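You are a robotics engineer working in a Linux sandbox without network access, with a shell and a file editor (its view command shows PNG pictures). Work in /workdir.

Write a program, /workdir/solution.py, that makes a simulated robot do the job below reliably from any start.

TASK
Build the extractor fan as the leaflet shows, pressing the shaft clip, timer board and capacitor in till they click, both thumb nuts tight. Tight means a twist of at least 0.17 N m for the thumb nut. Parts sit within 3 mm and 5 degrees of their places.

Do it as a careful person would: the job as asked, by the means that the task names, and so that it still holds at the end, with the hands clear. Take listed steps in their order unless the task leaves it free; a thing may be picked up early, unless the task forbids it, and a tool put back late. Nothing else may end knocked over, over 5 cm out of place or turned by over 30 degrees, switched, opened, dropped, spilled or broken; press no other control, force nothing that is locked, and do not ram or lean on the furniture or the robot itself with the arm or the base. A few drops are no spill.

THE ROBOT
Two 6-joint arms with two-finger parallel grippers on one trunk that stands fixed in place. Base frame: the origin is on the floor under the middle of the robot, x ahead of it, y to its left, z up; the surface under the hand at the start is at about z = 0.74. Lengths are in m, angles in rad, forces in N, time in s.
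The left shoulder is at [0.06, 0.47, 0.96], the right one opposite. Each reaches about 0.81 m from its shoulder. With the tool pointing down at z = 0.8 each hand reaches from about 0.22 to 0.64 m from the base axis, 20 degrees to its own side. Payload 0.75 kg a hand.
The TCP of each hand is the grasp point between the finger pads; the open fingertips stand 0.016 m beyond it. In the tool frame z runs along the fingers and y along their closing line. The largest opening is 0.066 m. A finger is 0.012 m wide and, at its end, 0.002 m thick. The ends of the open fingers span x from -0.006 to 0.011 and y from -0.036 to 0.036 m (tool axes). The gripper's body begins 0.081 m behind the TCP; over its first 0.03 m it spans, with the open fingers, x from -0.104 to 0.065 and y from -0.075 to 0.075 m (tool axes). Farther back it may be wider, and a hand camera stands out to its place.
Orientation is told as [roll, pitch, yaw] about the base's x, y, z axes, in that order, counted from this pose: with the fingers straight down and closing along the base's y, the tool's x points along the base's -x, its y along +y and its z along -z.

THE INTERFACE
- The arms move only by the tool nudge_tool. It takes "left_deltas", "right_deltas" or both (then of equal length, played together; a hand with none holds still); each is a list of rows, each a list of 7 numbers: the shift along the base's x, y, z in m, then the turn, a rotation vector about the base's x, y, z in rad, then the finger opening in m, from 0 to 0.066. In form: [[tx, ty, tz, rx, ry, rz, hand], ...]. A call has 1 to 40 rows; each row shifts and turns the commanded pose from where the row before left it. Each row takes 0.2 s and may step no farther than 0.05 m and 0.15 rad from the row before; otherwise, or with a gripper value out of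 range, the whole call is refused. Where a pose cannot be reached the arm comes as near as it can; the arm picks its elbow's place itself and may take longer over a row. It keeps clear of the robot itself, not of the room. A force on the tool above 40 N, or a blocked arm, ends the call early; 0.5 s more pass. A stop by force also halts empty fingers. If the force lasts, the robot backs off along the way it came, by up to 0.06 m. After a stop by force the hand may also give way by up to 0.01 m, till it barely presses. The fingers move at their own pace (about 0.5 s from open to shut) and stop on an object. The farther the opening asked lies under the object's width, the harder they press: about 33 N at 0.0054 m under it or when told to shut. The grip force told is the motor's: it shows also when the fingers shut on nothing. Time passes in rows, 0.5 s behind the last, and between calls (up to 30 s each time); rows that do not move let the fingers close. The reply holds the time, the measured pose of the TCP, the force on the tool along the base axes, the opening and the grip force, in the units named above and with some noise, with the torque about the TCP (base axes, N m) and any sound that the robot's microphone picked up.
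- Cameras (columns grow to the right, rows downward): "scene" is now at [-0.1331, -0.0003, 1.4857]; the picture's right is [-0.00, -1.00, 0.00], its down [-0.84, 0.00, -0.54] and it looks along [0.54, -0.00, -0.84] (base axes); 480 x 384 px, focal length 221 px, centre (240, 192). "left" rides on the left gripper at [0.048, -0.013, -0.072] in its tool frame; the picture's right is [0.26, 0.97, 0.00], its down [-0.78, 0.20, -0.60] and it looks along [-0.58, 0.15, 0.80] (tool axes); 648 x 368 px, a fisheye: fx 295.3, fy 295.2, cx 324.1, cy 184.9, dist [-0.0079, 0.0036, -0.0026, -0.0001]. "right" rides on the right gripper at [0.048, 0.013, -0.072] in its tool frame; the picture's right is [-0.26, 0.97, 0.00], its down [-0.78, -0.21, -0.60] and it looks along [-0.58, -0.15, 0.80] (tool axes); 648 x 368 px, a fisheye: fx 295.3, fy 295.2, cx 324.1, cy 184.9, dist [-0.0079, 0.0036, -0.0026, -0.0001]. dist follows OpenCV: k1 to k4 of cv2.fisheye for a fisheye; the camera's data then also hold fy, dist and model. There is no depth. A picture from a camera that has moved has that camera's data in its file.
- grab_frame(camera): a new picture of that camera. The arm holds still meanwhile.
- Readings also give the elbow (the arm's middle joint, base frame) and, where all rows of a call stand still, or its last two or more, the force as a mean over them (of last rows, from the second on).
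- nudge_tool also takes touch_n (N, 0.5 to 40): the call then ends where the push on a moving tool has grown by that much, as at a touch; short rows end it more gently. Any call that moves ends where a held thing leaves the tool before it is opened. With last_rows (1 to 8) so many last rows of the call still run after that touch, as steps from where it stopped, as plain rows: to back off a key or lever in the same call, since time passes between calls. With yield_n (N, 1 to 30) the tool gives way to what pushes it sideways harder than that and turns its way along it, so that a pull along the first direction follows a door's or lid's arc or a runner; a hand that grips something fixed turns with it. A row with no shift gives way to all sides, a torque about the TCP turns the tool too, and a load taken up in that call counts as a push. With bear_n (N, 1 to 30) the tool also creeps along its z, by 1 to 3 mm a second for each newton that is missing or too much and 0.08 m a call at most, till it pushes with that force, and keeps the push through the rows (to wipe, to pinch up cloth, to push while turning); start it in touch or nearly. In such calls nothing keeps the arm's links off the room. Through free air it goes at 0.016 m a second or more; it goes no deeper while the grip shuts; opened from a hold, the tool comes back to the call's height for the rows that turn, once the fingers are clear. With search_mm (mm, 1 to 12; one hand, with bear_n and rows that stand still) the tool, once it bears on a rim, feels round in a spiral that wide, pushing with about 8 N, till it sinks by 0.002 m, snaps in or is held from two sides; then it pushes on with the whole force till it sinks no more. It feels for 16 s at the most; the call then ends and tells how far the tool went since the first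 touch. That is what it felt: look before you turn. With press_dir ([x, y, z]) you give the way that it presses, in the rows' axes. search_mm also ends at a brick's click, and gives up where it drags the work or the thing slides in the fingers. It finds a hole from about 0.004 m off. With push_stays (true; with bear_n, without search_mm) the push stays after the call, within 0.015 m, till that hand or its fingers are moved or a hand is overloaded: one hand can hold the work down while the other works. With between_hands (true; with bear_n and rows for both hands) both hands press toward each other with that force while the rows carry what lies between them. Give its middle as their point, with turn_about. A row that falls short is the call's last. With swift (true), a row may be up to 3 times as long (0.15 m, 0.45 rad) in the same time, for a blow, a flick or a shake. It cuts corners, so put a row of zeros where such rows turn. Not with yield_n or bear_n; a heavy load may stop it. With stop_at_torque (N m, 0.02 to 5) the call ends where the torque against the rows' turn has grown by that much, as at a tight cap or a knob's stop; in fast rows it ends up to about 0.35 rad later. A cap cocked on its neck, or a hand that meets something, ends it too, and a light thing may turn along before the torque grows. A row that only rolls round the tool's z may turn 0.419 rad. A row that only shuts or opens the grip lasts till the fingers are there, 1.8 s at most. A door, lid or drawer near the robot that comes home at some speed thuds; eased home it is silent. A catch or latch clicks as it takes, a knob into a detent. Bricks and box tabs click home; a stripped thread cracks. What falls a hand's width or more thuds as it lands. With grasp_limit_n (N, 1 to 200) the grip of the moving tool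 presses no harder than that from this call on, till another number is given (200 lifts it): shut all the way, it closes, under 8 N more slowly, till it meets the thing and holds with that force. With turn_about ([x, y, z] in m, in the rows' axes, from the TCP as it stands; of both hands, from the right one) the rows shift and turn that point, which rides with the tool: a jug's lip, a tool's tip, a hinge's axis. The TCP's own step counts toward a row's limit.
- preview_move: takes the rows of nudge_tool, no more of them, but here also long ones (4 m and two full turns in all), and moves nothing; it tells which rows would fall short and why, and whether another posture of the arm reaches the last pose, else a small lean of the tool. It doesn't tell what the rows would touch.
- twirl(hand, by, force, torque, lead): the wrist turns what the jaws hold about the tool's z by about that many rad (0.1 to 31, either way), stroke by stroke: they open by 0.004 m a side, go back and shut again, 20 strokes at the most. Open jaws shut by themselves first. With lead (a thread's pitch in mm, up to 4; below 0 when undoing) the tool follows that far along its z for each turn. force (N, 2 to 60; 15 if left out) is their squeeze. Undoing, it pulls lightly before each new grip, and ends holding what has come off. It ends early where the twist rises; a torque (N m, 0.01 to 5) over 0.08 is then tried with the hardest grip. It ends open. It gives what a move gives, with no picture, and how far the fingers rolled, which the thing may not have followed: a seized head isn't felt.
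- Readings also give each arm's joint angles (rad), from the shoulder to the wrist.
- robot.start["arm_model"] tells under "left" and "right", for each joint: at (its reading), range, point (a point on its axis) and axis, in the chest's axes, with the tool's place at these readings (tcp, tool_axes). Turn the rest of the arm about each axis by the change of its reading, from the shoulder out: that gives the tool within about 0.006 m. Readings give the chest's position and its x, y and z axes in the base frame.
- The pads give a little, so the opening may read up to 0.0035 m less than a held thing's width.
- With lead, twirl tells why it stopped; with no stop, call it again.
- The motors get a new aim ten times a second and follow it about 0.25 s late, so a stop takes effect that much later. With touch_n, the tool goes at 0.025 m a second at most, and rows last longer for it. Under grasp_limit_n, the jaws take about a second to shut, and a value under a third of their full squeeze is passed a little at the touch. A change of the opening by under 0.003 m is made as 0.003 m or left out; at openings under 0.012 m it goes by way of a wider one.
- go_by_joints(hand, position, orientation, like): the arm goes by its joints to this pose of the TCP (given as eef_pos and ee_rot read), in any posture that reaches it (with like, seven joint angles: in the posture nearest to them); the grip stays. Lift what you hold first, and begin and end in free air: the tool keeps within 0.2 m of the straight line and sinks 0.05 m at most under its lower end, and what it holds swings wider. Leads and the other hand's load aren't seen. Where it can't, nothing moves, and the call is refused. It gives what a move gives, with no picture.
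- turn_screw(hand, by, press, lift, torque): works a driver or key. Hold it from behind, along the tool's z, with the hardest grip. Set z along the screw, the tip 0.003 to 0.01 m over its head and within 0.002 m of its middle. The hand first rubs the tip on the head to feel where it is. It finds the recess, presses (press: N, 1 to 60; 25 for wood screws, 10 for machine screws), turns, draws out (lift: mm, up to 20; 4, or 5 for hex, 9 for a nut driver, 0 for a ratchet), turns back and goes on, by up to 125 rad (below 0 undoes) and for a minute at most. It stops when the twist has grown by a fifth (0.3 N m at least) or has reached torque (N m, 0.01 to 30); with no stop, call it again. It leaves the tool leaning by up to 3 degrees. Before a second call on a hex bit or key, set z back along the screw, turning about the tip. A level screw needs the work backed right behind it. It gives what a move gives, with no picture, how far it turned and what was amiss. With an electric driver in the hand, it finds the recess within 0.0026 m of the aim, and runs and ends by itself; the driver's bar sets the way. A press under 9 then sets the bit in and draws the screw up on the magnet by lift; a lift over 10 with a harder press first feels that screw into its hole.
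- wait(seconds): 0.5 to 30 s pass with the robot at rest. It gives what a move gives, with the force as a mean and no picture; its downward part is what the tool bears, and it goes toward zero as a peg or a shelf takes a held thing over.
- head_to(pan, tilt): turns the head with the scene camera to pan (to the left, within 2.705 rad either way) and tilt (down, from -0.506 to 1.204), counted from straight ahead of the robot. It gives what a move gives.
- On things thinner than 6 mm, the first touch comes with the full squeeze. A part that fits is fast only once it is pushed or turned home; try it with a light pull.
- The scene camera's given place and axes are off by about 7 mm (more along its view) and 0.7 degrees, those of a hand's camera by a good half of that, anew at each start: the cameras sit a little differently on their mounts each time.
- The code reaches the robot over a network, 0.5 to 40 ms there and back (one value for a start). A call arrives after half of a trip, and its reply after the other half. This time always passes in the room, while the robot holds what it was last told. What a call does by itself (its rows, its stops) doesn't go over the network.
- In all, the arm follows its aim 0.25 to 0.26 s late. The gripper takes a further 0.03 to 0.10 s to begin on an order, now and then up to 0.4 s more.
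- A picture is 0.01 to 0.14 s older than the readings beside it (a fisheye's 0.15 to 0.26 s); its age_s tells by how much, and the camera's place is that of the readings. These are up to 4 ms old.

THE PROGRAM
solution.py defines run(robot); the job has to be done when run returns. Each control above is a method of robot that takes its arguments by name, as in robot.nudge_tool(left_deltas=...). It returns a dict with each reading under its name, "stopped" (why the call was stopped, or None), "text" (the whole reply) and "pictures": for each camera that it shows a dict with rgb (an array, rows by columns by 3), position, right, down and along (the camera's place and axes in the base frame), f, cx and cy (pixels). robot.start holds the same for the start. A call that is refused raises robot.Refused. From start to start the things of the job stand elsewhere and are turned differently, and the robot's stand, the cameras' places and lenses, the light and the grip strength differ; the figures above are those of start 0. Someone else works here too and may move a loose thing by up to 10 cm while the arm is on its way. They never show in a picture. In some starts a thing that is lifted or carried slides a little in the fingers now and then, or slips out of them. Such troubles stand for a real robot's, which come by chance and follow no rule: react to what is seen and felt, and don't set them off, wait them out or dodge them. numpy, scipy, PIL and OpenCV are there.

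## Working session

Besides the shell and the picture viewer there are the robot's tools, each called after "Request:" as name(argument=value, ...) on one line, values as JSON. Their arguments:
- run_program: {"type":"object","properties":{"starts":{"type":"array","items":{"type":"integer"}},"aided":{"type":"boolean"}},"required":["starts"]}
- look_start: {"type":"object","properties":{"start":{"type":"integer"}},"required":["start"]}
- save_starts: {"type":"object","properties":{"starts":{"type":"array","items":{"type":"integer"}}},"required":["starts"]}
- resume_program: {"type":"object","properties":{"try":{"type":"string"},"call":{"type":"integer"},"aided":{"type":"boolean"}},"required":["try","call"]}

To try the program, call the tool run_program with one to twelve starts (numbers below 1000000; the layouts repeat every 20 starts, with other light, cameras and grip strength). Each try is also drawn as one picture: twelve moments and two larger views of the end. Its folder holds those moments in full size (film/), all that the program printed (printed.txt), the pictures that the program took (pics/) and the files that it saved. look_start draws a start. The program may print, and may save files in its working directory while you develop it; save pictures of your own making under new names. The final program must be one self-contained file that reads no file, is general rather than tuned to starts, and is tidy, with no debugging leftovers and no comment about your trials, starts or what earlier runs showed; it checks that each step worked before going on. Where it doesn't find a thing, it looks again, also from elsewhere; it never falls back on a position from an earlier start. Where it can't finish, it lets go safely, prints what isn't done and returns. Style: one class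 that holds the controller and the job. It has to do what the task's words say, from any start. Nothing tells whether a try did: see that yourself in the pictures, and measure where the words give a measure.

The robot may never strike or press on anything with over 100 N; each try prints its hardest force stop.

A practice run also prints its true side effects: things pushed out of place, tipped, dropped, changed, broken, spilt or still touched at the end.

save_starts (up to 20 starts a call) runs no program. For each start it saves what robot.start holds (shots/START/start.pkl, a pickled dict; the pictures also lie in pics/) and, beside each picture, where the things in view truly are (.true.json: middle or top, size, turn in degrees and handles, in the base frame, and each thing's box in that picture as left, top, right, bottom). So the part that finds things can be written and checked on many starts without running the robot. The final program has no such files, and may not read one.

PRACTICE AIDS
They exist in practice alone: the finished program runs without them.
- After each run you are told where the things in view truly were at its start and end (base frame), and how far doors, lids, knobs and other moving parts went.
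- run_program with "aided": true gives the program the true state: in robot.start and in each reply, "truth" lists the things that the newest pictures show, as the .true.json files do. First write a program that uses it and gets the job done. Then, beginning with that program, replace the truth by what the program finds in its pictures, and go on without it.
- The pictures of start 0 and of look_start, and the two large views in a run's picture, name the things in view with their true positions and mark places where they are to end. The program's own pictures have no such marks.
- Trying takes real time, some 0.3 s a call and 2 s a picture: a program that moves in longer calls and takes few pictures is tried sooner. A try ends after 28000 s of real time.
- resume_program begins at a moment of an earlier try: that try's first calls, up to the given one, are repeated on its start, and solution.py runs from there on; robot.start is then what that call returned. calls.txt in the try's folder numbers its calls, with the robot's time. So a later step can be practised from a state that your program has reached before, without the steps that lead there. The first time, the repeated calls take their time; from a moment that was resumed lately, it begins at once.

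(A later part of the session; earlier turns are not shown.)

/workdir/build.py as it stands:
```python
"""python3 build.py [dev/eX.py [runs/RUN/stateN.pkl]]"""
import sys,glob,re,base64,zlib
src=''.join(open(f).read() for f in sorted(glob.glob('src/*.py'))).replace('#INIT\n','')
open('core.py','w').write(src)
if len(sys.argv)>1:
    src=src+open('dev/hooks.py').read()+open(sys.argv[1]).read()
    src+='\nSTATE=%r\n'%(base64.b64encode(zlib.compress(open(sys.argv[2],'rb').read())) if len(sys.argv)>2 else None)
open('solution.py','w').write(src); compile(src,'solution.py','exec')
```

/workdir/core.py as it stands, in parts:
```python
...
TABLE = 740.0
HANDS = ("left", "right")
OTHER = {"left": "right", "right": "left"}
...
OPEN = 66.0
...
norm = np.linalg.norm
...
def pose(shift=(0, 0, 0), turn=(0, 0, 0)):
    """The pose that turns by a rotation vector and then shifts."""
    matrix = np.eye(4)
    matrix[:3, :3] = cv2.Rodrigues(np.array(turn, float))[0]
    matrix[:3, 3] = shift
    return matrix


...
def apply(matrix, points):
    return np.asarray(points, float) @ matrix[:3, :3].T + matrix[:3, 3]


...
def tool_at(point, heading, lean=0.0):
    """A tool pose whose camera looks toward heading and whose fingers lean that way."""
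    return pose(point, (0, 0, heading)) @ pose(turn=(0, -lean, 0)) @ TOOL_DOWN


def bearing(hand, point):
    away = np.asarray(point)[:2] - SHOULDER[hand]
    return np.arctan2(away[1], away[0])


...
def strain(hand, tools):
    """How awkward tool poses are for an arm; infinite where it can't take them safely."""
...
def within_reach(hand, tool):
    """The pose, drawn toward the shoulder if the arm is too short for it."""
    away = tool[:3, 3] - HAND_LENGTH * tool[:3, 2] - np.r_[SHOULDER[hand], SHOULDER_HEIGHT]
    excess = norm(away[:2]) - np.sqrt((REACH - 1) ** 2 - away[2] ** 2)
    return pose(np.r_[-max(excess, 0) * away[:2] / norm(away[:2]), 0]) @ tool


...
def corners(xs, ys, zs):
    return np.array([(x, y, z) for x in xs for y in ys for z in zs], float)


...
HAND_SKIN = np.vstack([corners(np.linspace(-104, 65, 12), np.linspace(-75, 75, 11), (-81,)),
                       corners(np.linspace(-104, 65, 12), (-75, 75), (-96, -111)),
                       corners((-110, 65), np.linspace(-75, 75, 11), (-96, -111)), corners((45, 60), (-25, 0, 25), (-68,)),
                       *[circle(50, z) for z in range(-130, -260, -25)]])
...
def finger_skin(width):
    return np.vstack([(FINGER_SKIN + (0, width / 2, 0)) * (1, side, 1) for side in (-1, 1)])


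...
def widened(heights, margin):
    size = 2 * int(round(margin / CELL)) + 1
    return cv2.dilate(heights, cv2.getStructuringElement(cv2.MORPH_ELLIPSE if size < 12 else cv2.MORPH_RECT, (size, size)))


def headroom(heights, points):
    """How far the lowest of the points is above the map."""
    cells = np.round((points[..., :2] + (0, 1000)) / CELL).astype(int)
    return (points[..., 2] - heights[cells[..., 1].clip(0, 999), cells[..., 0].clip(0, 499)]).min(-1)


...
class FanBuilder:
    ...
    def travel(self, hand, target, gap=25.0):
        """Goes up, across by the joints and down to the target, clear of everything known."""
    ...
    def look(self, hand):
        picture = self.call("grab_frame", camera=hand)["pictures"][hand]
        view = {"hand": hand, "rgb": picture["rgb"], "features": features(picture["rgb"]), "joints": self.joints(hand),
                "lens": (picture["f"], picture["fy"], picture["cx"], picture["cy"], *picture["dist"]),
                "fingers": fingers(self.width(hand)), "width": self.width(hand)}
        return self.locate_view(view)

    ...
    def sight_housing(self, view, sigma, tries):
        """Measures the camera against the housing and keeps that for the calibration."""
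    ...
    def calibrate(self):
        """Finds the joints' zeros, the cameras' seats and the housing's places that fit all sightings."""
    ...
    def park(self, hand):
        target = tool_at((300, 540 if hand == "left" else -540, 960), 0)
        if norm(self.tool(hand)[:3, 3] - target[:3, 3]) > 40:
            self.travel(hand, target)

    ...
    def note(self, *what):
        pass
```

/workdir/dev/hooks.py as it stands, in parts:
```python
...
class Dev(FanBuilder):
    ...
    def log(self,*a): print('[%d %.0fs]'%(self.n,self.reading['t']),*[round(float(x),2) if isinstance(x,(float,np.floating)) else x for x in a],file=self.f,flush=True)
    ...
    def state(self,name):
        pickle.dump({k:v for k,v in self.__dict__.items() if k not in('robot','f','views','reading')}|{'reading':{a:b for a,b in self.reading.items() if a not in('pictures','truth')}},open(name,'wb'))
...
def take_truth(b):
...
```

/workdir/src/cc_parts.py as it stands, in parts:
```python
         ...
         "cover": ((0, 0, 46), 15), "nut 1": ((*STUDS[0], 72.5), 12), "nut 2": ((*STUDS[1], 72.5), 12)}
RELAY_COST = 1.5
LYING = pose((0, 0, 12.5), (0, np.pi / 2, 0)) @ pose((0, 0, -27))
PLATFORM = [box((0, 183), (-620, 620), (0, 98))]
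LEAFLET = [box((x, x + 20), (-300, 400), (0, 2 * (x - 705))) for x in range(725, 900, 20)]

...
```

```bash
cd /workdir && cat > src/dd_survey.py <<'EOF'

    # ------------------------------------------------------------ finding things

    def vantage(self, hand, point, turn, lean, distance):
        """The reachable tool pose that shows a point most nearly from the wished side, slope and distance."""
        choices = corners(turn * np.linspace(1, 0, 5), lean + np.arange(0, 1.05, 0.15), distance * 1.2 ** np.arange(6))
        choices = choices[np.argsort(norm((choices - (turn, lean, distance)) / (0.5, 0.25, 80), axis=1))]
        tools = np.array([tool_at(point, bearing(hand, point) + side, slope) @ pose((0.33 * far - 48, 0, 72 - 0.94 * far))
                          for side, slope, far in choices])
        heights, skin = widened(self.heights(), 20), np.vstack([finger_skin(OPEN)[::3], HAND_SKIN])
        for tool in tools[strain(hand, tools) < 2]:
            points = apply(tool, skin)
            if headroom(heights, points) > 25 and points[:, 2].min() > TABLE + 110:
                return tool
        return None

    def survey(self, hand, turn=0.0):
        """Pictures of one side of the table."""
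        side, views = 1 if hand == "left" else -1, []
        self.park(OTHER[hand])
        self.opening[hand] = OPEN
        for x, y, lean in SURVEY:
            self.travel(hand, within_reach(hand, tool_at((x, side * y, 1040), turn, lean)))
            views.append(self.look(hand))
        return views

    def study_housing(self, hand, sides):
        """Calibrates an arm by looking at the housing from several sides."""
        self.park(OTHER[hand])
        self.opening[hand] = OPEN
        been = []
        for turn, lean in sides:
            tool = self.vantage(hand, self.where["housing"][:3, 3] + (0, 0, 40), turn, lean, 210)
            if tool is None or any(np.allclose(tool, other) for other in been):
                continue
            been.append(tool)
            self.travel(hand, tool)
            rough = sum(s["hand"] == hand for s in self.sightings) < 3
            seen = self.sight_housing(self.look(hand), (12, 12, 6, 3, 3, 4) if rough else (3, 3, 3, 1, 1, 1), 3000 if rough else 600)
            self.note("study", hand, turn, lean, seen)
EOF
python3 - <<'EOF'
s=open('/workdir/src/cc_parts.py').read()
s=s.replace('RELAY_COST = 1.5\n','''RELAY_COST = 1.5
SURVEY = ((290, 100, -0.3), (440, 170, -0.2), (540, 280, 0.15), (440, 380, -0.3), (440, 560, -0.3), (290, 500, -0.3))
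SIDES = ((0, 0.1), (0, 0.5), (0.7, 0.45), (0.9, 0), (1.9, 0), (-0.7, 0.45), (-0.9, 0), (-1.9, 0))
''')
open('/workdir/src/cc_parts.py','w').write(s)
EOF
cat > dev/e7.py <<'EOF'
def experiment(b):
    take_truth(b)
    for h in HANDS:
        for v in b.survey(h): pass
    for v in b.views: b.truth=v['truth']; take_truth(b)
    b.log(len(b.where),sorted(b.where))
    for h in HANDS:
        b.study_housing(h,SIDES)
        b.log(h,b.zero[h]*1000,b.mount_error[h][:3],b.mount_error[h][3:]*1000,b.where['housing'][:2,3],norm(b.calibrate(),axis=1))
    b.state(f'state{b.n}.pkl')
EOF
python3 build.py dev/e7.py
```

```text
(no output)
```

Request:
run_program(starts=[0,1,2,3,4,5,6,7,8,9], aided=true)

```text
start 0: the program ran to its end; ended at 100 s after 60 calls; force stops 0; side effects: none; picture: runs/015_start0/film.png
truly, at the start (base frame, m): fan housing middle [0.628, 0.126, 0.782], turned 81.0 degrees; draught flap middle [0.514, -0.051, 0.781], turned -96.0 degrees; rubber motor mount middle [0.423, 0.221, 0.748], turned -94.0 degrees; fan motor middle [0.38, 0.08, 0.763], turned 76.0 degrees; blue impeller middle [0.449, 0.456, 0.75], turned -55.0 degrees; grey inlet ring middle [0.617, 0.58, 0.747], turned -163.0 degrees; round lint filter middle [0.344, -0.171, 0.747], turned 98.0 degrees; grille cover middle [0.612, -0.231, 0.76], turned -12.0 degrees; red shaft clip middle [0.434, 0.374, 0.746], turned -164.0 degrees; timer board middle [0.555, -0.055, 0.779], turned 174.0 degrees; capacitor middle [0.43, -0.06, 0.752], turned 105.0 degrees; thumb nut middle [0.507, 0.338, 0.747], turned -108.0 degrees; thumb nut middle [0.453, 0.126, 0.747], turned 91.0 degrees; small slotted holder middle [0.536, -0.053, 0.756], turned -96.0 degrees
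truly, at the end (base frame, m): fan housing middle [0.628, 0.126, 0.782], turned 81.0 degrees; draught flap middle [0.514, -0.051, 0.781], turned -96.0 degrees; rubber motor mount middle [0.423, 0.221, 0.748], turned -94.0 degrees; fan motor middle [0.38, 0.08, 0.763], turned 76.0 degrees; blue impeller middle [0.449, 0.456, 0.75], turned -55.0 degrees; grey inlet ring middle [0.617, 0.58, 0.747], turned -163.0 degrees; round lint filter middle [0.344, -0.171, 0.747], turned 98.0 degrees; grille cover middle [0.612, -0.231, 0.76], turned -12.0 degrees; red shaft clip middle [0.434, 0.374, 0.746], turned -164.0 degrees; timer board middle [0.555, -0.055, 0.779], turned 174.0 degrees; capacitor middle [0.43, -0.06, 0.752], turned 105.0 degrees; thumb nut middle [0.507, 0.338, 0.747], turned -108.0 degrees; thumb nut middle [0.453, 0.126, 0.747], turned 91.0 degrees; small slotted holder middle [0.536, -0.053, 0.756], turned -96.0 degrees; leaflet middle [0.844, 0.164, 0.873], turned -91.0 degrees

start 1: the program ran to its end; ended at 112 s after 60 calls; force stops 0; side effects: none; picture: runs/015_start1/film.png
truly, at the start (base frame, m): fan housing middle [0.401, 0.12, 0.782], turned -175.0 degrees; draught flap middle [0.393, -0.19, 0.781], turned -95.0 degrees; rubber motor mount middle [0.498, 0.346, 0.748], turned -124.0 degrees; fan motor middle [0.4, 0.259, 0.763], turned -134.0 degrees; blue impeller middle [0.552, 0.454, 0.75], turned 95.0 degrees; grey inlet ring middle [0.642, 0.314, 0.747], turned -145.0 degrees; round lint filter middle [0.374, -0.336, 0.747], turned 148.0 degrees; grille cover middle [0.719, -0.295, 0.76], turned 7.0 degrees; timer board middle [0.435, -0.194, 0.779], turned 175.0 degrees; capacitor middle [0.443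, -0.021, 0.752], turned 121.0 degrees; thumb nut middle [0.618, -0.062, 0.747], turned -153.0 degrees; small slotted holder middle [0.416, -0.193, 0.756], turned -95.0 degrees
truly, at the end (base frame, m): fan housing middle [0.401, 0.12, 0.782], turned -175.0 degrees; draught flap middle [0.393, -0.19, 0.781], turned -95.0 degrees; rubber motor mount middle [0.498, 0.346, 0.748], turned -124.0 degrees; fan motor middle [0.4, 0.259, 0.763], turned -134.0 degrees; blue impeller middle [0.552, 0.454, 0.75], turned 95.0 degrees; grey inlet ring middle [0.642, 0.314, 0.747], turned -145.0 degrees; round lint filter middle [0.374, -0.336, 0.747], turned 148.0 degrees; grille cover middle [0.719, -0.295, 0.76], turned 7.0 degrees; red shaft clip middle [0.588, 0.073, 0.746], turned -47.0 degrees; timer board middle [0.435, -0.194, 0.779], turned 175.0 degrees; capacitor middle [0.443, -0.021, 0.752], turned 121.0 degrees; thumb nut middle [0.58, -0.006, 0.747], turned 18.0 degrees; thumb nut middle [0.618, -0.062, 0.747], turned -153.0 degrees; small slotted holder middle [0.416, -0.193, 0.756], turned -95.0 degrees

start 2: the program ran to its end; ended at 102 s after 60 calls; force stops 0; side effects: none; picture: runs/015_start2/film.png
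truly, at the start (base frame, m): fan housing middle [0.569, 0.069, 0.782], turned 173.0 degrees; draught flap middle [0.328, -0.082, 0.781], turned -80.0 degrees; rubber motor mount middle [0.421, 0.555, 0.748], turned -167.0 degrees; fan motor middle [0.346, 0.06, 0.763], turned -62.0 degrees; blue impeller middle [0.474, 0.274, 0.75], turned -14.0 degrees; grey inlet ring middle [0.623, 0.284, 0.747], turned -105.0 degrees; round lint filter middle [0.467, -0.237, 0.747], turned 7.0 degrees; grille cover middle [0.608, -0.149, 0.76], turned 92.0 degrees; red shaft clip middle [0.341, 0.226, 0.746], turned 76.0 degrees; timer board middle [0.369, -0.075, 0.779], turned -170.0 degrees; capacitor middle [0.469, -0.134, 0.752], turned 127.0 degrees; thumb nut middle [0.455, 0.368, 0.747], turned -41.0 degrees; thumb nut middle [0.361, 0.391, 0.747], turned 2.0 degrees; small slotted holder middle [0.351, -0.078, 0.756], turned -80.0 degrees
truly, at the end (base frame, m): fan housing middle [0.569, 0.069, 0.782], turned 173.0 degrees; draught flap middle [0.328, -0.082, 0.781], turned -80.0 degrees; rubber motor mount middle [0.421, 0.555, 0.748], turned -167.0 degrees; fan motor middle [0.346, 0.06, 0.763], turned -62.0 degrees; blue impeller middle [0.474, 0.274, 0.75], turned -14.0 degrees; grey inlet ring middle [0.623, 0.284, 0.747], turned -105.0 degrees; round lint filter middle [0.467, -0.237, 0.747], turned 7.0 degrees; grille cover middle [0.608, -0.149, 0.76], turned 92.0 degrees; red shaft clip middle [0.341, 0.226, 0.746], turned 76.0 degrees; timer board middle [0.369, -0.075, 0.779], turned -170.0 degrees; capacitor middle [0.469, -0.134, 0.752], turned 127.0 degrees; thumb nut middle [0.455, 0.368, 0.747], turned -41.0 degrees; thumb nut middle [0.361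, 0.391, 0.747], turned 2.0 degrees; small slotted holder middle [0.351, -0.078, 0.756], turned -80.0 degrees; leaflet middle [0.829, 0.092, 0.873], turned -94.0 degrees

start 3: the program ran to its end; ended at 105 s after 60 calls; force stops 0; side effects: none; picture: runs/015_start3/film.png
truly, at the start (base frame, m): fan housing middle [0.544, 0.019, 0.782], turned 1.0 degrees; draught flap middle [0.443, -0.133, 0.781], turned -110.0 degrees; rubber motor mount middle [0.649, 0.166, 0.748], turned 73.0 degrees; fan motor middle [0.428, 0.225, 0.763], turned -176.0 degrees; blue impeller middle [0.475, 0.511, 0.75], turned 50.0 degrees; grey inlet ring middle [0.708, 0.339, 0.747], turned -125.0 degrees; round lint filter middle [0.271, -0.177, 0.747], turned -128.0 degrees; grille cover middle [0.558, -0.356, 0.76], turned -76.0 degrees; red shaft clip middle [0.312, 0.255, 0.746], turned -174.0 degrees; timer board middle [0.483, -0.147, 0.779], turned 160.0 degrees; capacitor middle [0.312, -0.318, 0.752], turned -105.0 degrees; thumb nut middle [0.49, 0.174, 0.747], turned 31.0 degrees; thumb nut middle [0.546, 0.326, 0.747], turned -94.0 degrees; small slotted holder middle [0.465, -0.14, 0.756], turned -110.0 degrees
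truly, at the end (base frame, m): fan housing middle [0.544, 0.019, 0.782], turned 1.0 degrees; draught flap middle [0.443, -0.133, 0.781], turned -110.0 degrees; rubber motor mount middle [0.649, 0.166, 0.748], turned 73.0 degrees; fan motor middle [0.428, 0.225, 0.763], turned -176.0 degrees; blue impeller middle [0.475, 0.511, 0.75], turned 50.0 degrees; grey inlet ring middle [0.708, 0.339, 0.747], turned -125.0 degrees; round lint filter middle [0.271, -0.177, 0.747], turned -128.0 degrees; grille cover middle [0.558, -0.356, 0.76], turned -76.0 degrees; timer board middle [0.483, -0.147, 0.779], turned 160.0 degrees; capacitor middle [0.312, -0.318, 0.752], turned -105.0 degrees; thumb nut middle [0.49, 0.174, 0.747], turned 31.0 degrees; small slotted holder middle [0.465, -0.14, 0.756], turned -110.0 degrees; leaflet middle [0.9, 0.057, 0.873], turned -92.0 degrees

start 4: the program ran to its end; ended at 108 s after 60 calls; force stops 0; side effects: none; picture: runs/015_start4/film.png
truly, at the start (base frame, m): fan housing middle [0.468, 0.135, 0.782], turned -99.0 degrees; draught flap middle [0.444, -0.092, 0.781], turned -80.0 degrees; rubber motor mount middle [0.561, 0.4, 0.748], turned -88.0 degrees; fan motor middle [0.444, 0.346, 0.763], turned -174.0 degrees; blue impeller middle [0.36, 0.479, 0.75], turned -27.0 degrees; grey inlet ring middle [0.67, 0.18, 0.747], turned -167.0 degrees; round lint filter middle [0.367, -0.24, 0.747], turned -122.0 degrees; grille cover middle [0.636, -0.203, 0.76], turned 81.0 degrees; timer board middle [0.485, -0.085, 0.779], turned -170.0 degrees; capacitor middle [0.621, -0.04, 0.752], turned 25.0 degrees; thumb nut middle [0.484, 0.0, 0.747], turned -145.0 degrees; thumb nut middle [0.47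, 0.433, 0.747], turned 31.0 degrees; yellow brush barrel middle [0.378, -1.042, 0.769], turned -90.0 degrees
truly, at the end (base frame, m): fan housing middle [0.468, 0.135, 0.782], turned -99.0 degrees; draught flap middle [0.444, -0.092, 0.781], turned -80.0 degrees; rubber motor mount middle [0.561, 0.4, 0.748], turned -88.0 degrees; fan motor middle [0.444, 0.346, 0.763], turned -174.0 degrees; blue impeller middle [0.36, 0.479, 0.75], turned -27.0 degrees; grey inlet ring middle [0.67, 0.18, 0.747], turned -167.0 degrees; round lint filter middle [0.367, -0.24, 0.747], turned -122.0 degrees; grille cover middle [0.636, -0.203, 0.76], turned 81.0 degrees; red shaft clip middle [0.602, 0.072, 0.746], turned -177.0 degrees; timer board middle [0.485, -0.085, 0.779], turned -170.0 degrees; capacitor middle [0.621, -0.04, 0.752], turned 25.0 degrees; thumb nut middle [0.484, 0.0, 0.747], turned -145.0 degrees; thumb nut middle [0.47, 0.433, 0.747], turned 31.0 degrees; small slotted holder middle [0.466, -0.088, 0.756], turned -80.0 degrees

start 5: the program ran to its end; ended at 108 s after 60 calls; force stops 0; side effects: none; picture: runs/015_start5/film.png
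truly, at the start (base frame, m): fan housing middle [0.514, 0.131, 0.782], turned -83.0 degrees; draught flap middle [0.402, -0.097, 0.781], turned -110.0 degrees; rubber motor mount middle [0.67, 0.155, 0.748], turned 138.0 degrees; fan motor middle [0.421, 0.298, 0.763], turned -83.0 degrees; blue impeller middle [0.362, 0.473, 0.75], turned -32.0 degrees; grey inlet ring middle [0.691, 0.418, 0.747], turned 93.0 degrees; round lint filter middle [0.304, -0.238, 0.747], turned -105.0 degrees; grille cover middle [0.621, -0.087, 0.76], turned 95.0 degrees; red shaft clip middle [0.385, 0.099, 0.746], turned -160.0 degrees; timer board middle [0.441, -0.112, 0.779], turned 160.0 degrees; capacitor middle [0.44, -0.306, 0.752], turned 49.0 degrees; thumb nut middle [0.453, -0.012, 0.747], turned -68.0 degrees; thumb nut middle [0.672, 0.222, 0.747], turned -43.0 degrees; small slotted holder middle [0.424, -0.105, 0.756], turned -110.0 degrees
truly, at the end (base frame, m): fan housing middle [0.514, 0.131, 0.782], turned -83.0 degrees; draught flap middle [0.402, -0.097, 0.781], turned -110.0 degrees; rubber motor mount middle [0.67, 0.155, 0.748], turned 138.0 degrees; fan motor middle [0.421, 0.298, 0.763], turned -83.0 degrees; blue impeller middle [0.362, 0.473, 0.75], turned -32.0 degrees; grey inlet ring middle [0.691, 0.418, 0.747], turned 93.0 degrees; round lint filter middle [0.304, -0.238, 0.747], turned -105.0 degrees; grille cover middle [0.621, -0.087, 0.76], turned 95.0 degrees; red shaft clip middle [0.385, 0.099, 0.746], turned -160.0 degrees; timer board middle [0.441, -0.112, 0.779], turned 160.0 degrees; thumb nut middle [0.453, -0.012, 0.747], turned -68.0 degrees; thumb nut middle [0.672, 0.222, 0.747], turned -43.0 degrees; small slotted holder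 middle [0.424, -0.105, 0.756], turned -110.0 degrees; leaflet middle [0.838, 0.12, 0.873], turned -92.0 degrees

start 6: the program ran to its end; ended at 98 s after 60 calls; force stops 0; side effects: none; picture: runs/015_start6/film.png
truly, at the start (base frame, m): fan housing middle [0.567, 0.04, 0.782], turned 171.0 degrees; draught flap middle [0.361, -0.107, 0.781], turned -80.0 degrees; rubber motor mount middle [0.411, 0.17, 0.748], turned -71.0 degrees; fan motor middle [0.412, -0.002, 0.763], turned -32.0 degrees; blue impeller middle [0.582, 0.3, 0.75], turned 109.0 degrees; grey inlet ring middle [0.404, 0.286, 0.747], turned -178.0 degrees; round lint filter middle [0.365, -0.203, 0.747], turned 11.0 degrees; grille cover middle [0.678, -0.242, 0.76], turned -91.0 degrees; red shaft clip middle [0.708, 0.18, 0.746], turned -160.0 degrees; timer board middle [0.402, -0.099, 0.779], turned -170.0 degrees; capacitor middle [0.413, -0.285, 0.752], turned -10.0 degrees; thumb nut middle [0.456, 0.426, 0.747], turned -128.0 degrees; thumb nut middle [0.507, -0.131, 0.747], turned 73.0 degrees; small slotted holder middle [0.384, -0.103, 0.756], turned -80.0 degrees
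truly, at the end (base frame, m): fan housing middle [0.567, 0.04, 0.782], turned 171.0 degrees; rubber motor mount middle [0.411, 0.17, 0.748], turned -71.0 degrees; fan motor middle [0.412, -0.002, 0.763], turned -32.0 degrees; blue impeller middle [0.582, 0.3, 0.75], turned 109.0 degrees; grey inlet ring middle [0.404, 0.286, 0.747], turned -178.0 degrees; round lint filter middle [0.365, -0.203, 0.747], turned 11.0 degrees; grille cover middle [0.678, -0.242, 0.76], turned -91.0 degrees; red shaft clip middle [0.708, 0.18, 0.746], turned -160.0 degrees; capacitor middle [0.413, -0.285, 0.752], turned -10.0 degrees; thumb nut middle [0.456, 0.426, 0.747], turned -128.0 degrees; thumb nut middle [0.507, -0.131, 0.747], turned 73.0 degrees; small slotted holder middle [0.384, -0.103, 0.756], turned -80.0 degrees; leaflet middle [0.891, -0.022, 0.873], turned -85.0 degrees

start 7: the program ran to its end; ended at 101 s after 60 calls; force stops 0; side effects: none; picture: runs/015_start7/film.png
truly, at the start (base frame, m): fan housing middle [0.61, 0.189, 0.782], turned -110.0 degrees; draught flap middle [0.462, -0.09, 0.781], turned -70.0 degrees; rubber motor mount middle [0.42, 0.262, 0.748], turned 81.0 degrees; fan motor middle [0.406, 0.34, 0.763], turned -105.0 degrees; blue impeller middle [0.468, 0.553, 0.75], turned -145.0 degrees; grey inlet ring middle [0.656, 0.544, 0.747], turned 96.0 degrees; round lint filter middle [0.553, -0.336, 0.747], turned -32.0 degrees; grille cover middle [0.696, -0.097, 0.76], turned -63.0 degrees; red shaft clip middle [0.423, 0.064, 0.746], turned -35.0 degrees; timer board middle [0.501, -0.076, 0.779], turned -160.0 degrees; capacitor middle [0.539, -0.214, 0.752], turned -1.0 degrees; thumb nut middle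 [0.592, 0.377, 0.747], turned -145.0 degrees; thumb nut middle [0.481, 0.446, 0.747], turned -125.0 degrees; small slotted holder middle [0.483, -0.082, 0.756], turned -70.0 degrees
truly, at the end (base frame, m): fan housing middle [0.61, 0.189, 0.782], turned -110.0 degrees; rubber motor mount middle [0.42, 0.262, 0.748], turned 81.0 degrees; fan motor middle [0.406, 0.34, 0.763], turned -105.0 degrees; blue impeller middle [0.468, 0.553, 0.75], turned -145.0 degrees; grey inlet ring middle [0.656, 0.544, 0.747], turned 96.0 degrees; round lint filter middle [0.553, -0.336, 0.747], turned -32.0 degrees; grille cover middle [0.696, -0.097, 0.76], turned -63.0 degrees; red shaft clip middle [0.423, 0.064, 0.746], turned -35.0 degrees; timer board middle [0.501, -0.076, 0.779], turned -160.0 degrees; capacitor middle [0.539, -0.214, 0.752], turned -1.0 degrees; thumb nut middle [0.592, 0.377, 0.747], turned -145.0 degrees; thumb nut middle [0.481, 0.446, 0.747], turned -125.0 degrees; small slotted holder middle [0.483, -0.082, 0.756], turned -70.0 degrees

start 8: the program ran to its end; ended at 108 s after 60 calls; force stops 0; side effects: none; picture: runs/015_start8/film.png
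truly, at the start (base frame, m): fan housing middle [0.401, 0.252, 0.782], turned -180.0 degrees; draught flap middle [0.321, 0.003, 0.781], turned -76.0 degrees; rubber motor mount middle [0.56, -0.009, 0.748], turned -149.0 degrees; fan motor middle [0.593, 0.333, 0.763], turned -105.0 degrees; blue impeller middle [0.342, 0.457, 0.75], turned 92.0 degrees; grey inlet ring middle [0.67, 0.49, 0.747], turned -176.0 degrees; round lint filter middle [0.361, -0.195, 0.747], turned -109.0 degrees; grille cover middle [0.608, -0.191, 0.76], turned -80.0 degrees; timer board middle [0.361, 0.013, 0.779], turned -166.0 degrees; capacitor middle [0.46, -0.103, 0.752], turned -54.0 degrees; thumb nut middle [0.443, 0.121, 0.747], turned 45.0 degrees; small slotted holder middle [0.343, 0.008, 0.756], turned -76.0 degrees
truly, at the end (base frame, m): fan housing middle [0.401, 0.252, 0.782], turned -180.0 degrees; draught flap middle [0.321, 0.003, 0.781], turned -76.0 degrees; rubber motor mount middle [0.56, -0.009, 0.748], turned -149.0 degrees; fan motor middle [0.593, 0.333, 0.763], turned -105.0 degrees; blue impeller middle [0.342, 0.457, 0.75], turned 92.0 degrees; grey inlet ring middle [0.67, 0.49, 0.747], turned -176.0 degrees; round lint filter middle [0.361, -0.195, 0.747], turned -109.0 degrees; grille cover middle [0.608, -0.191, 0.76], turned -80.0 degrees; red shaft clip middle [0.61, 0.623, 0.746], turned -156.0 degrees; timer board middle [0.361, 0.013, 0.779], turned -166.0 degrees; capacitor middle [0.46, -0.103, 0.752], turned -54.0 degrees; thumb nut middle [0.443, 0.121, 0.747], turned 45.0 degrees; thumb nut middle [0.603, 0.129, 0.747], turned 127.0 degrees; small slotted holder middle [0.343, 0.008, 0.756], turned -76.0 degrees

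start 9: the program ran to its end; ended at 101 s after 60 calls; force stops 0; side effects: none; picture: runs/015_start9/film.png
truly, at the start (base frame, m): fan housing middle [0.549, 0.06, 0.782], turned -93.0 degrees; draught flap middle [0.492, -0.111, 0.781], turned -97.0 degrees; rubber motor mount middle [0.377, 0.158, 0.748], turned -21.0 degrees; fan motor middle [0.346, 0.273, 0.763], turned 63.0 degrees; blue impeller middle [0.332, 0.399, 0.75], turned -13.0 degrees; grey inlet ring middle [0.6, 0.423, 0.747], turned 115.0 degrees; round lint filter middle [0.37, -0.05, 0.747], turned 127.0 degrees; grille cover middle [0.701, -0.212, 0.76], turned 156.0 degrees; red shaft clip middle [0.536, 0.279, 0.746], turned -71.0 degrees; timer board middle [0.533, -0.116, 0.779], turned 173.0 degrees; thumb nut middle [0.348, 0.068, 0.747], turned 84.0 degrees; thumb nut middle [0.432, 0.357, 0.747], turned 178.0 degrees; small slotted holder middle [0.514, -0.114, 0.756], turned -97.0 degrees
truly, at the end (base frame, m): fan housing middle [0.549, 0.06, 0.782], turned -93.0 degrees; draught flap middle [0.492, -0.111, 0.781], turned -97.0 degrees; rubber motor mount middle [0.377, 0.158, 0.748], turned -21.0 degrees; fan motor middle [0.346, 0.273, 0.763], turned 63.0 degrees; grey inlet ring middle [0.6, 0.423, 0.747], turned 115.0 degrees; round lint filter middle [0.37, -0.05, 0.747], turned 127.0 degrees; grille cover middle [0.701, -0.212, 0.76], turned 156.0 degrees; red shaft clip middle [0.536, 0.279, 0.746], turned -71.0 degrees; timer board middle [0.533, -0.116, 0.779], turned 173.0 degrees; capacitor middle [0.521, -0.339, 0.752], turned -31.0 degrees; thumb nut middle [0.348, 0.068, 0.747], turned 84.0 degrees; thumb nut middle [0.432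, 0.357, 0.747], turned 178.0 degrees; small slotted holder middle [0.514, -0.114, 0.756], turned -97.0 degrees; leaflet middle [0.899, 0.176, 0.873], turned -86.0 degrees
```

```bash
cd /workdir
for i in 0 1 2 3 4 5 6 7 8 9; do grep -c False runs/015_start$i/out.txt; grep -v 'study' runs/015_start$i/out.txt | tail -2 | cut -c1-250; done
```

```text
0
[60 100s] right [-29.45  -5.97   4.46  77.56   1.78  43.86] [ 7.74 -0.78 -6.02] [-5.18  4.04  5.25] [643.12 124.44] [1.1  3.77 1.4  1.71 3.37 1.83 2.47 2.93 2.23 2.21 2.06 1.7  2.28 1.38 0.98 1.85]
[60 100s] cpu 8.51
0
[60 112s] right [ 13.6   -4.4   14.55 -43.83   0.11  31.24] [-2.75  0.9  -4.08] [-6.59  0.91  0.98] [397.44 129.54] [1.62 1.91 2.5  1.1  2.07 1.76 2.59 0.95 3.41 3.69 2.56 2.05 2.9  3.   1.96 4.87]
[60 112s] cpu 8.48
0
[60 102s] right [  3.86   1.68  -1.28 -22.04  -0.72  15.05] [ 1.78  2.71 -2.03] [-7.82  2.38  1.4 ] [573.18  77.39] [3.52 1.94 2.18 1.54 2.63 2.48 1.68 1.89 1.09 1.44 1.81 2.   0.68 2.56 1.77 1.59]
[60 102s] cpu 8.69
0
[60 105s] right [-25.13  -2.02  -3.53  59.15  24.31 -18.5 ] [-7.34 -2.1   6.93] [-0.86  4.83  3.11] [544.31   6.87] [1.95 1.11 1.54 1.77 2.71 1.68 2.32 2.79 1.81 3.04 2.95 2.65 3.78 3.32 2.07 3.81]
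[60 105s] cpu 8.46
0
[60 108s] right [  4.04  -4.73   1.44  15.94 -11.77  47.9 ] [ 3.86 -1.1  -5.78] [-2.46 -1.35  1.1 ] [453.92 141.05] [1.76 1.69 1.8  1.71 2.13 1.91 2.76 1.9  1.81 0.98 1.16 1.23 1.02 1.56 1.57 0.93]
[60 108s] cpu 8.76
0
[60 108s] right [  9.21   0.53   1.22 -40.08  -8.21   9.74] [ 1.34  0.67 -4.66] [-1.46 -3.06 -2.11] [505.64 126.74] [2.12 2.63 2.94 2.7  2.74 2.45 2.67 2.44 2.24 2.37 2.64 2.89 2.65 1.18 1.94 2.62]
[60 108s] cpu 9.06
0
[60 98s] right [ 16.07   2.78  -2.15 -54.83  20.92  27.98] [ 9.77 -4.22 -4.39] [-1.08  9.19 10.07] [565.5   49.98] [ 1.67  1.21  2.63  2.12  1.58  1.56  2.26  1.83  4.1   7.21 10.81 29.94  9.35  1.87  2.45  4.2 ]
[60 98s] cpu 8.52
0
[60 101s] right [-16.57  -3.73   1.94  43.73  -5.36  14.36] [ 4.63 -4.16 -1.93] [1.57 1.76 3.63] [602.51 193.2 ] [0.97 4.48 2.03 1.58 1.64 4.02 1.51 2.2  0.94 1.98 1.87 2.53 2.28 2.11 2.21 2.16]
[60 101s] cpu 8.55
0
[60 108s] right [ -5.9    1.52  -6.     0.69 -34.55  35.93] [ 1.92 -7.45 -5.4 ] [18.92 11.99 12.77] [413.96 265.36] [ 1.07  1.9   2.32  1.24  3.07  2.17  1.54  3.41  5.03  2.39  4.69  6.3  10.06  2.57  3.44  3.55]
[60 108s] cpu 8.77
0
[60 101s] right [ 10.3    4.43 -14.63   4.09 -10.34 -13.03] [ 3.75  1.7  -0.64] [-0.45  1.46  0.49] [537.5   66.59] [1.87 1.63 0.95 2.13 1.46 1.3  1.78 1.65 2.69 2.67 2.06 1.56 1.1  1.75 1.06 2.01]
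[60 101s] cpu 8.56
```

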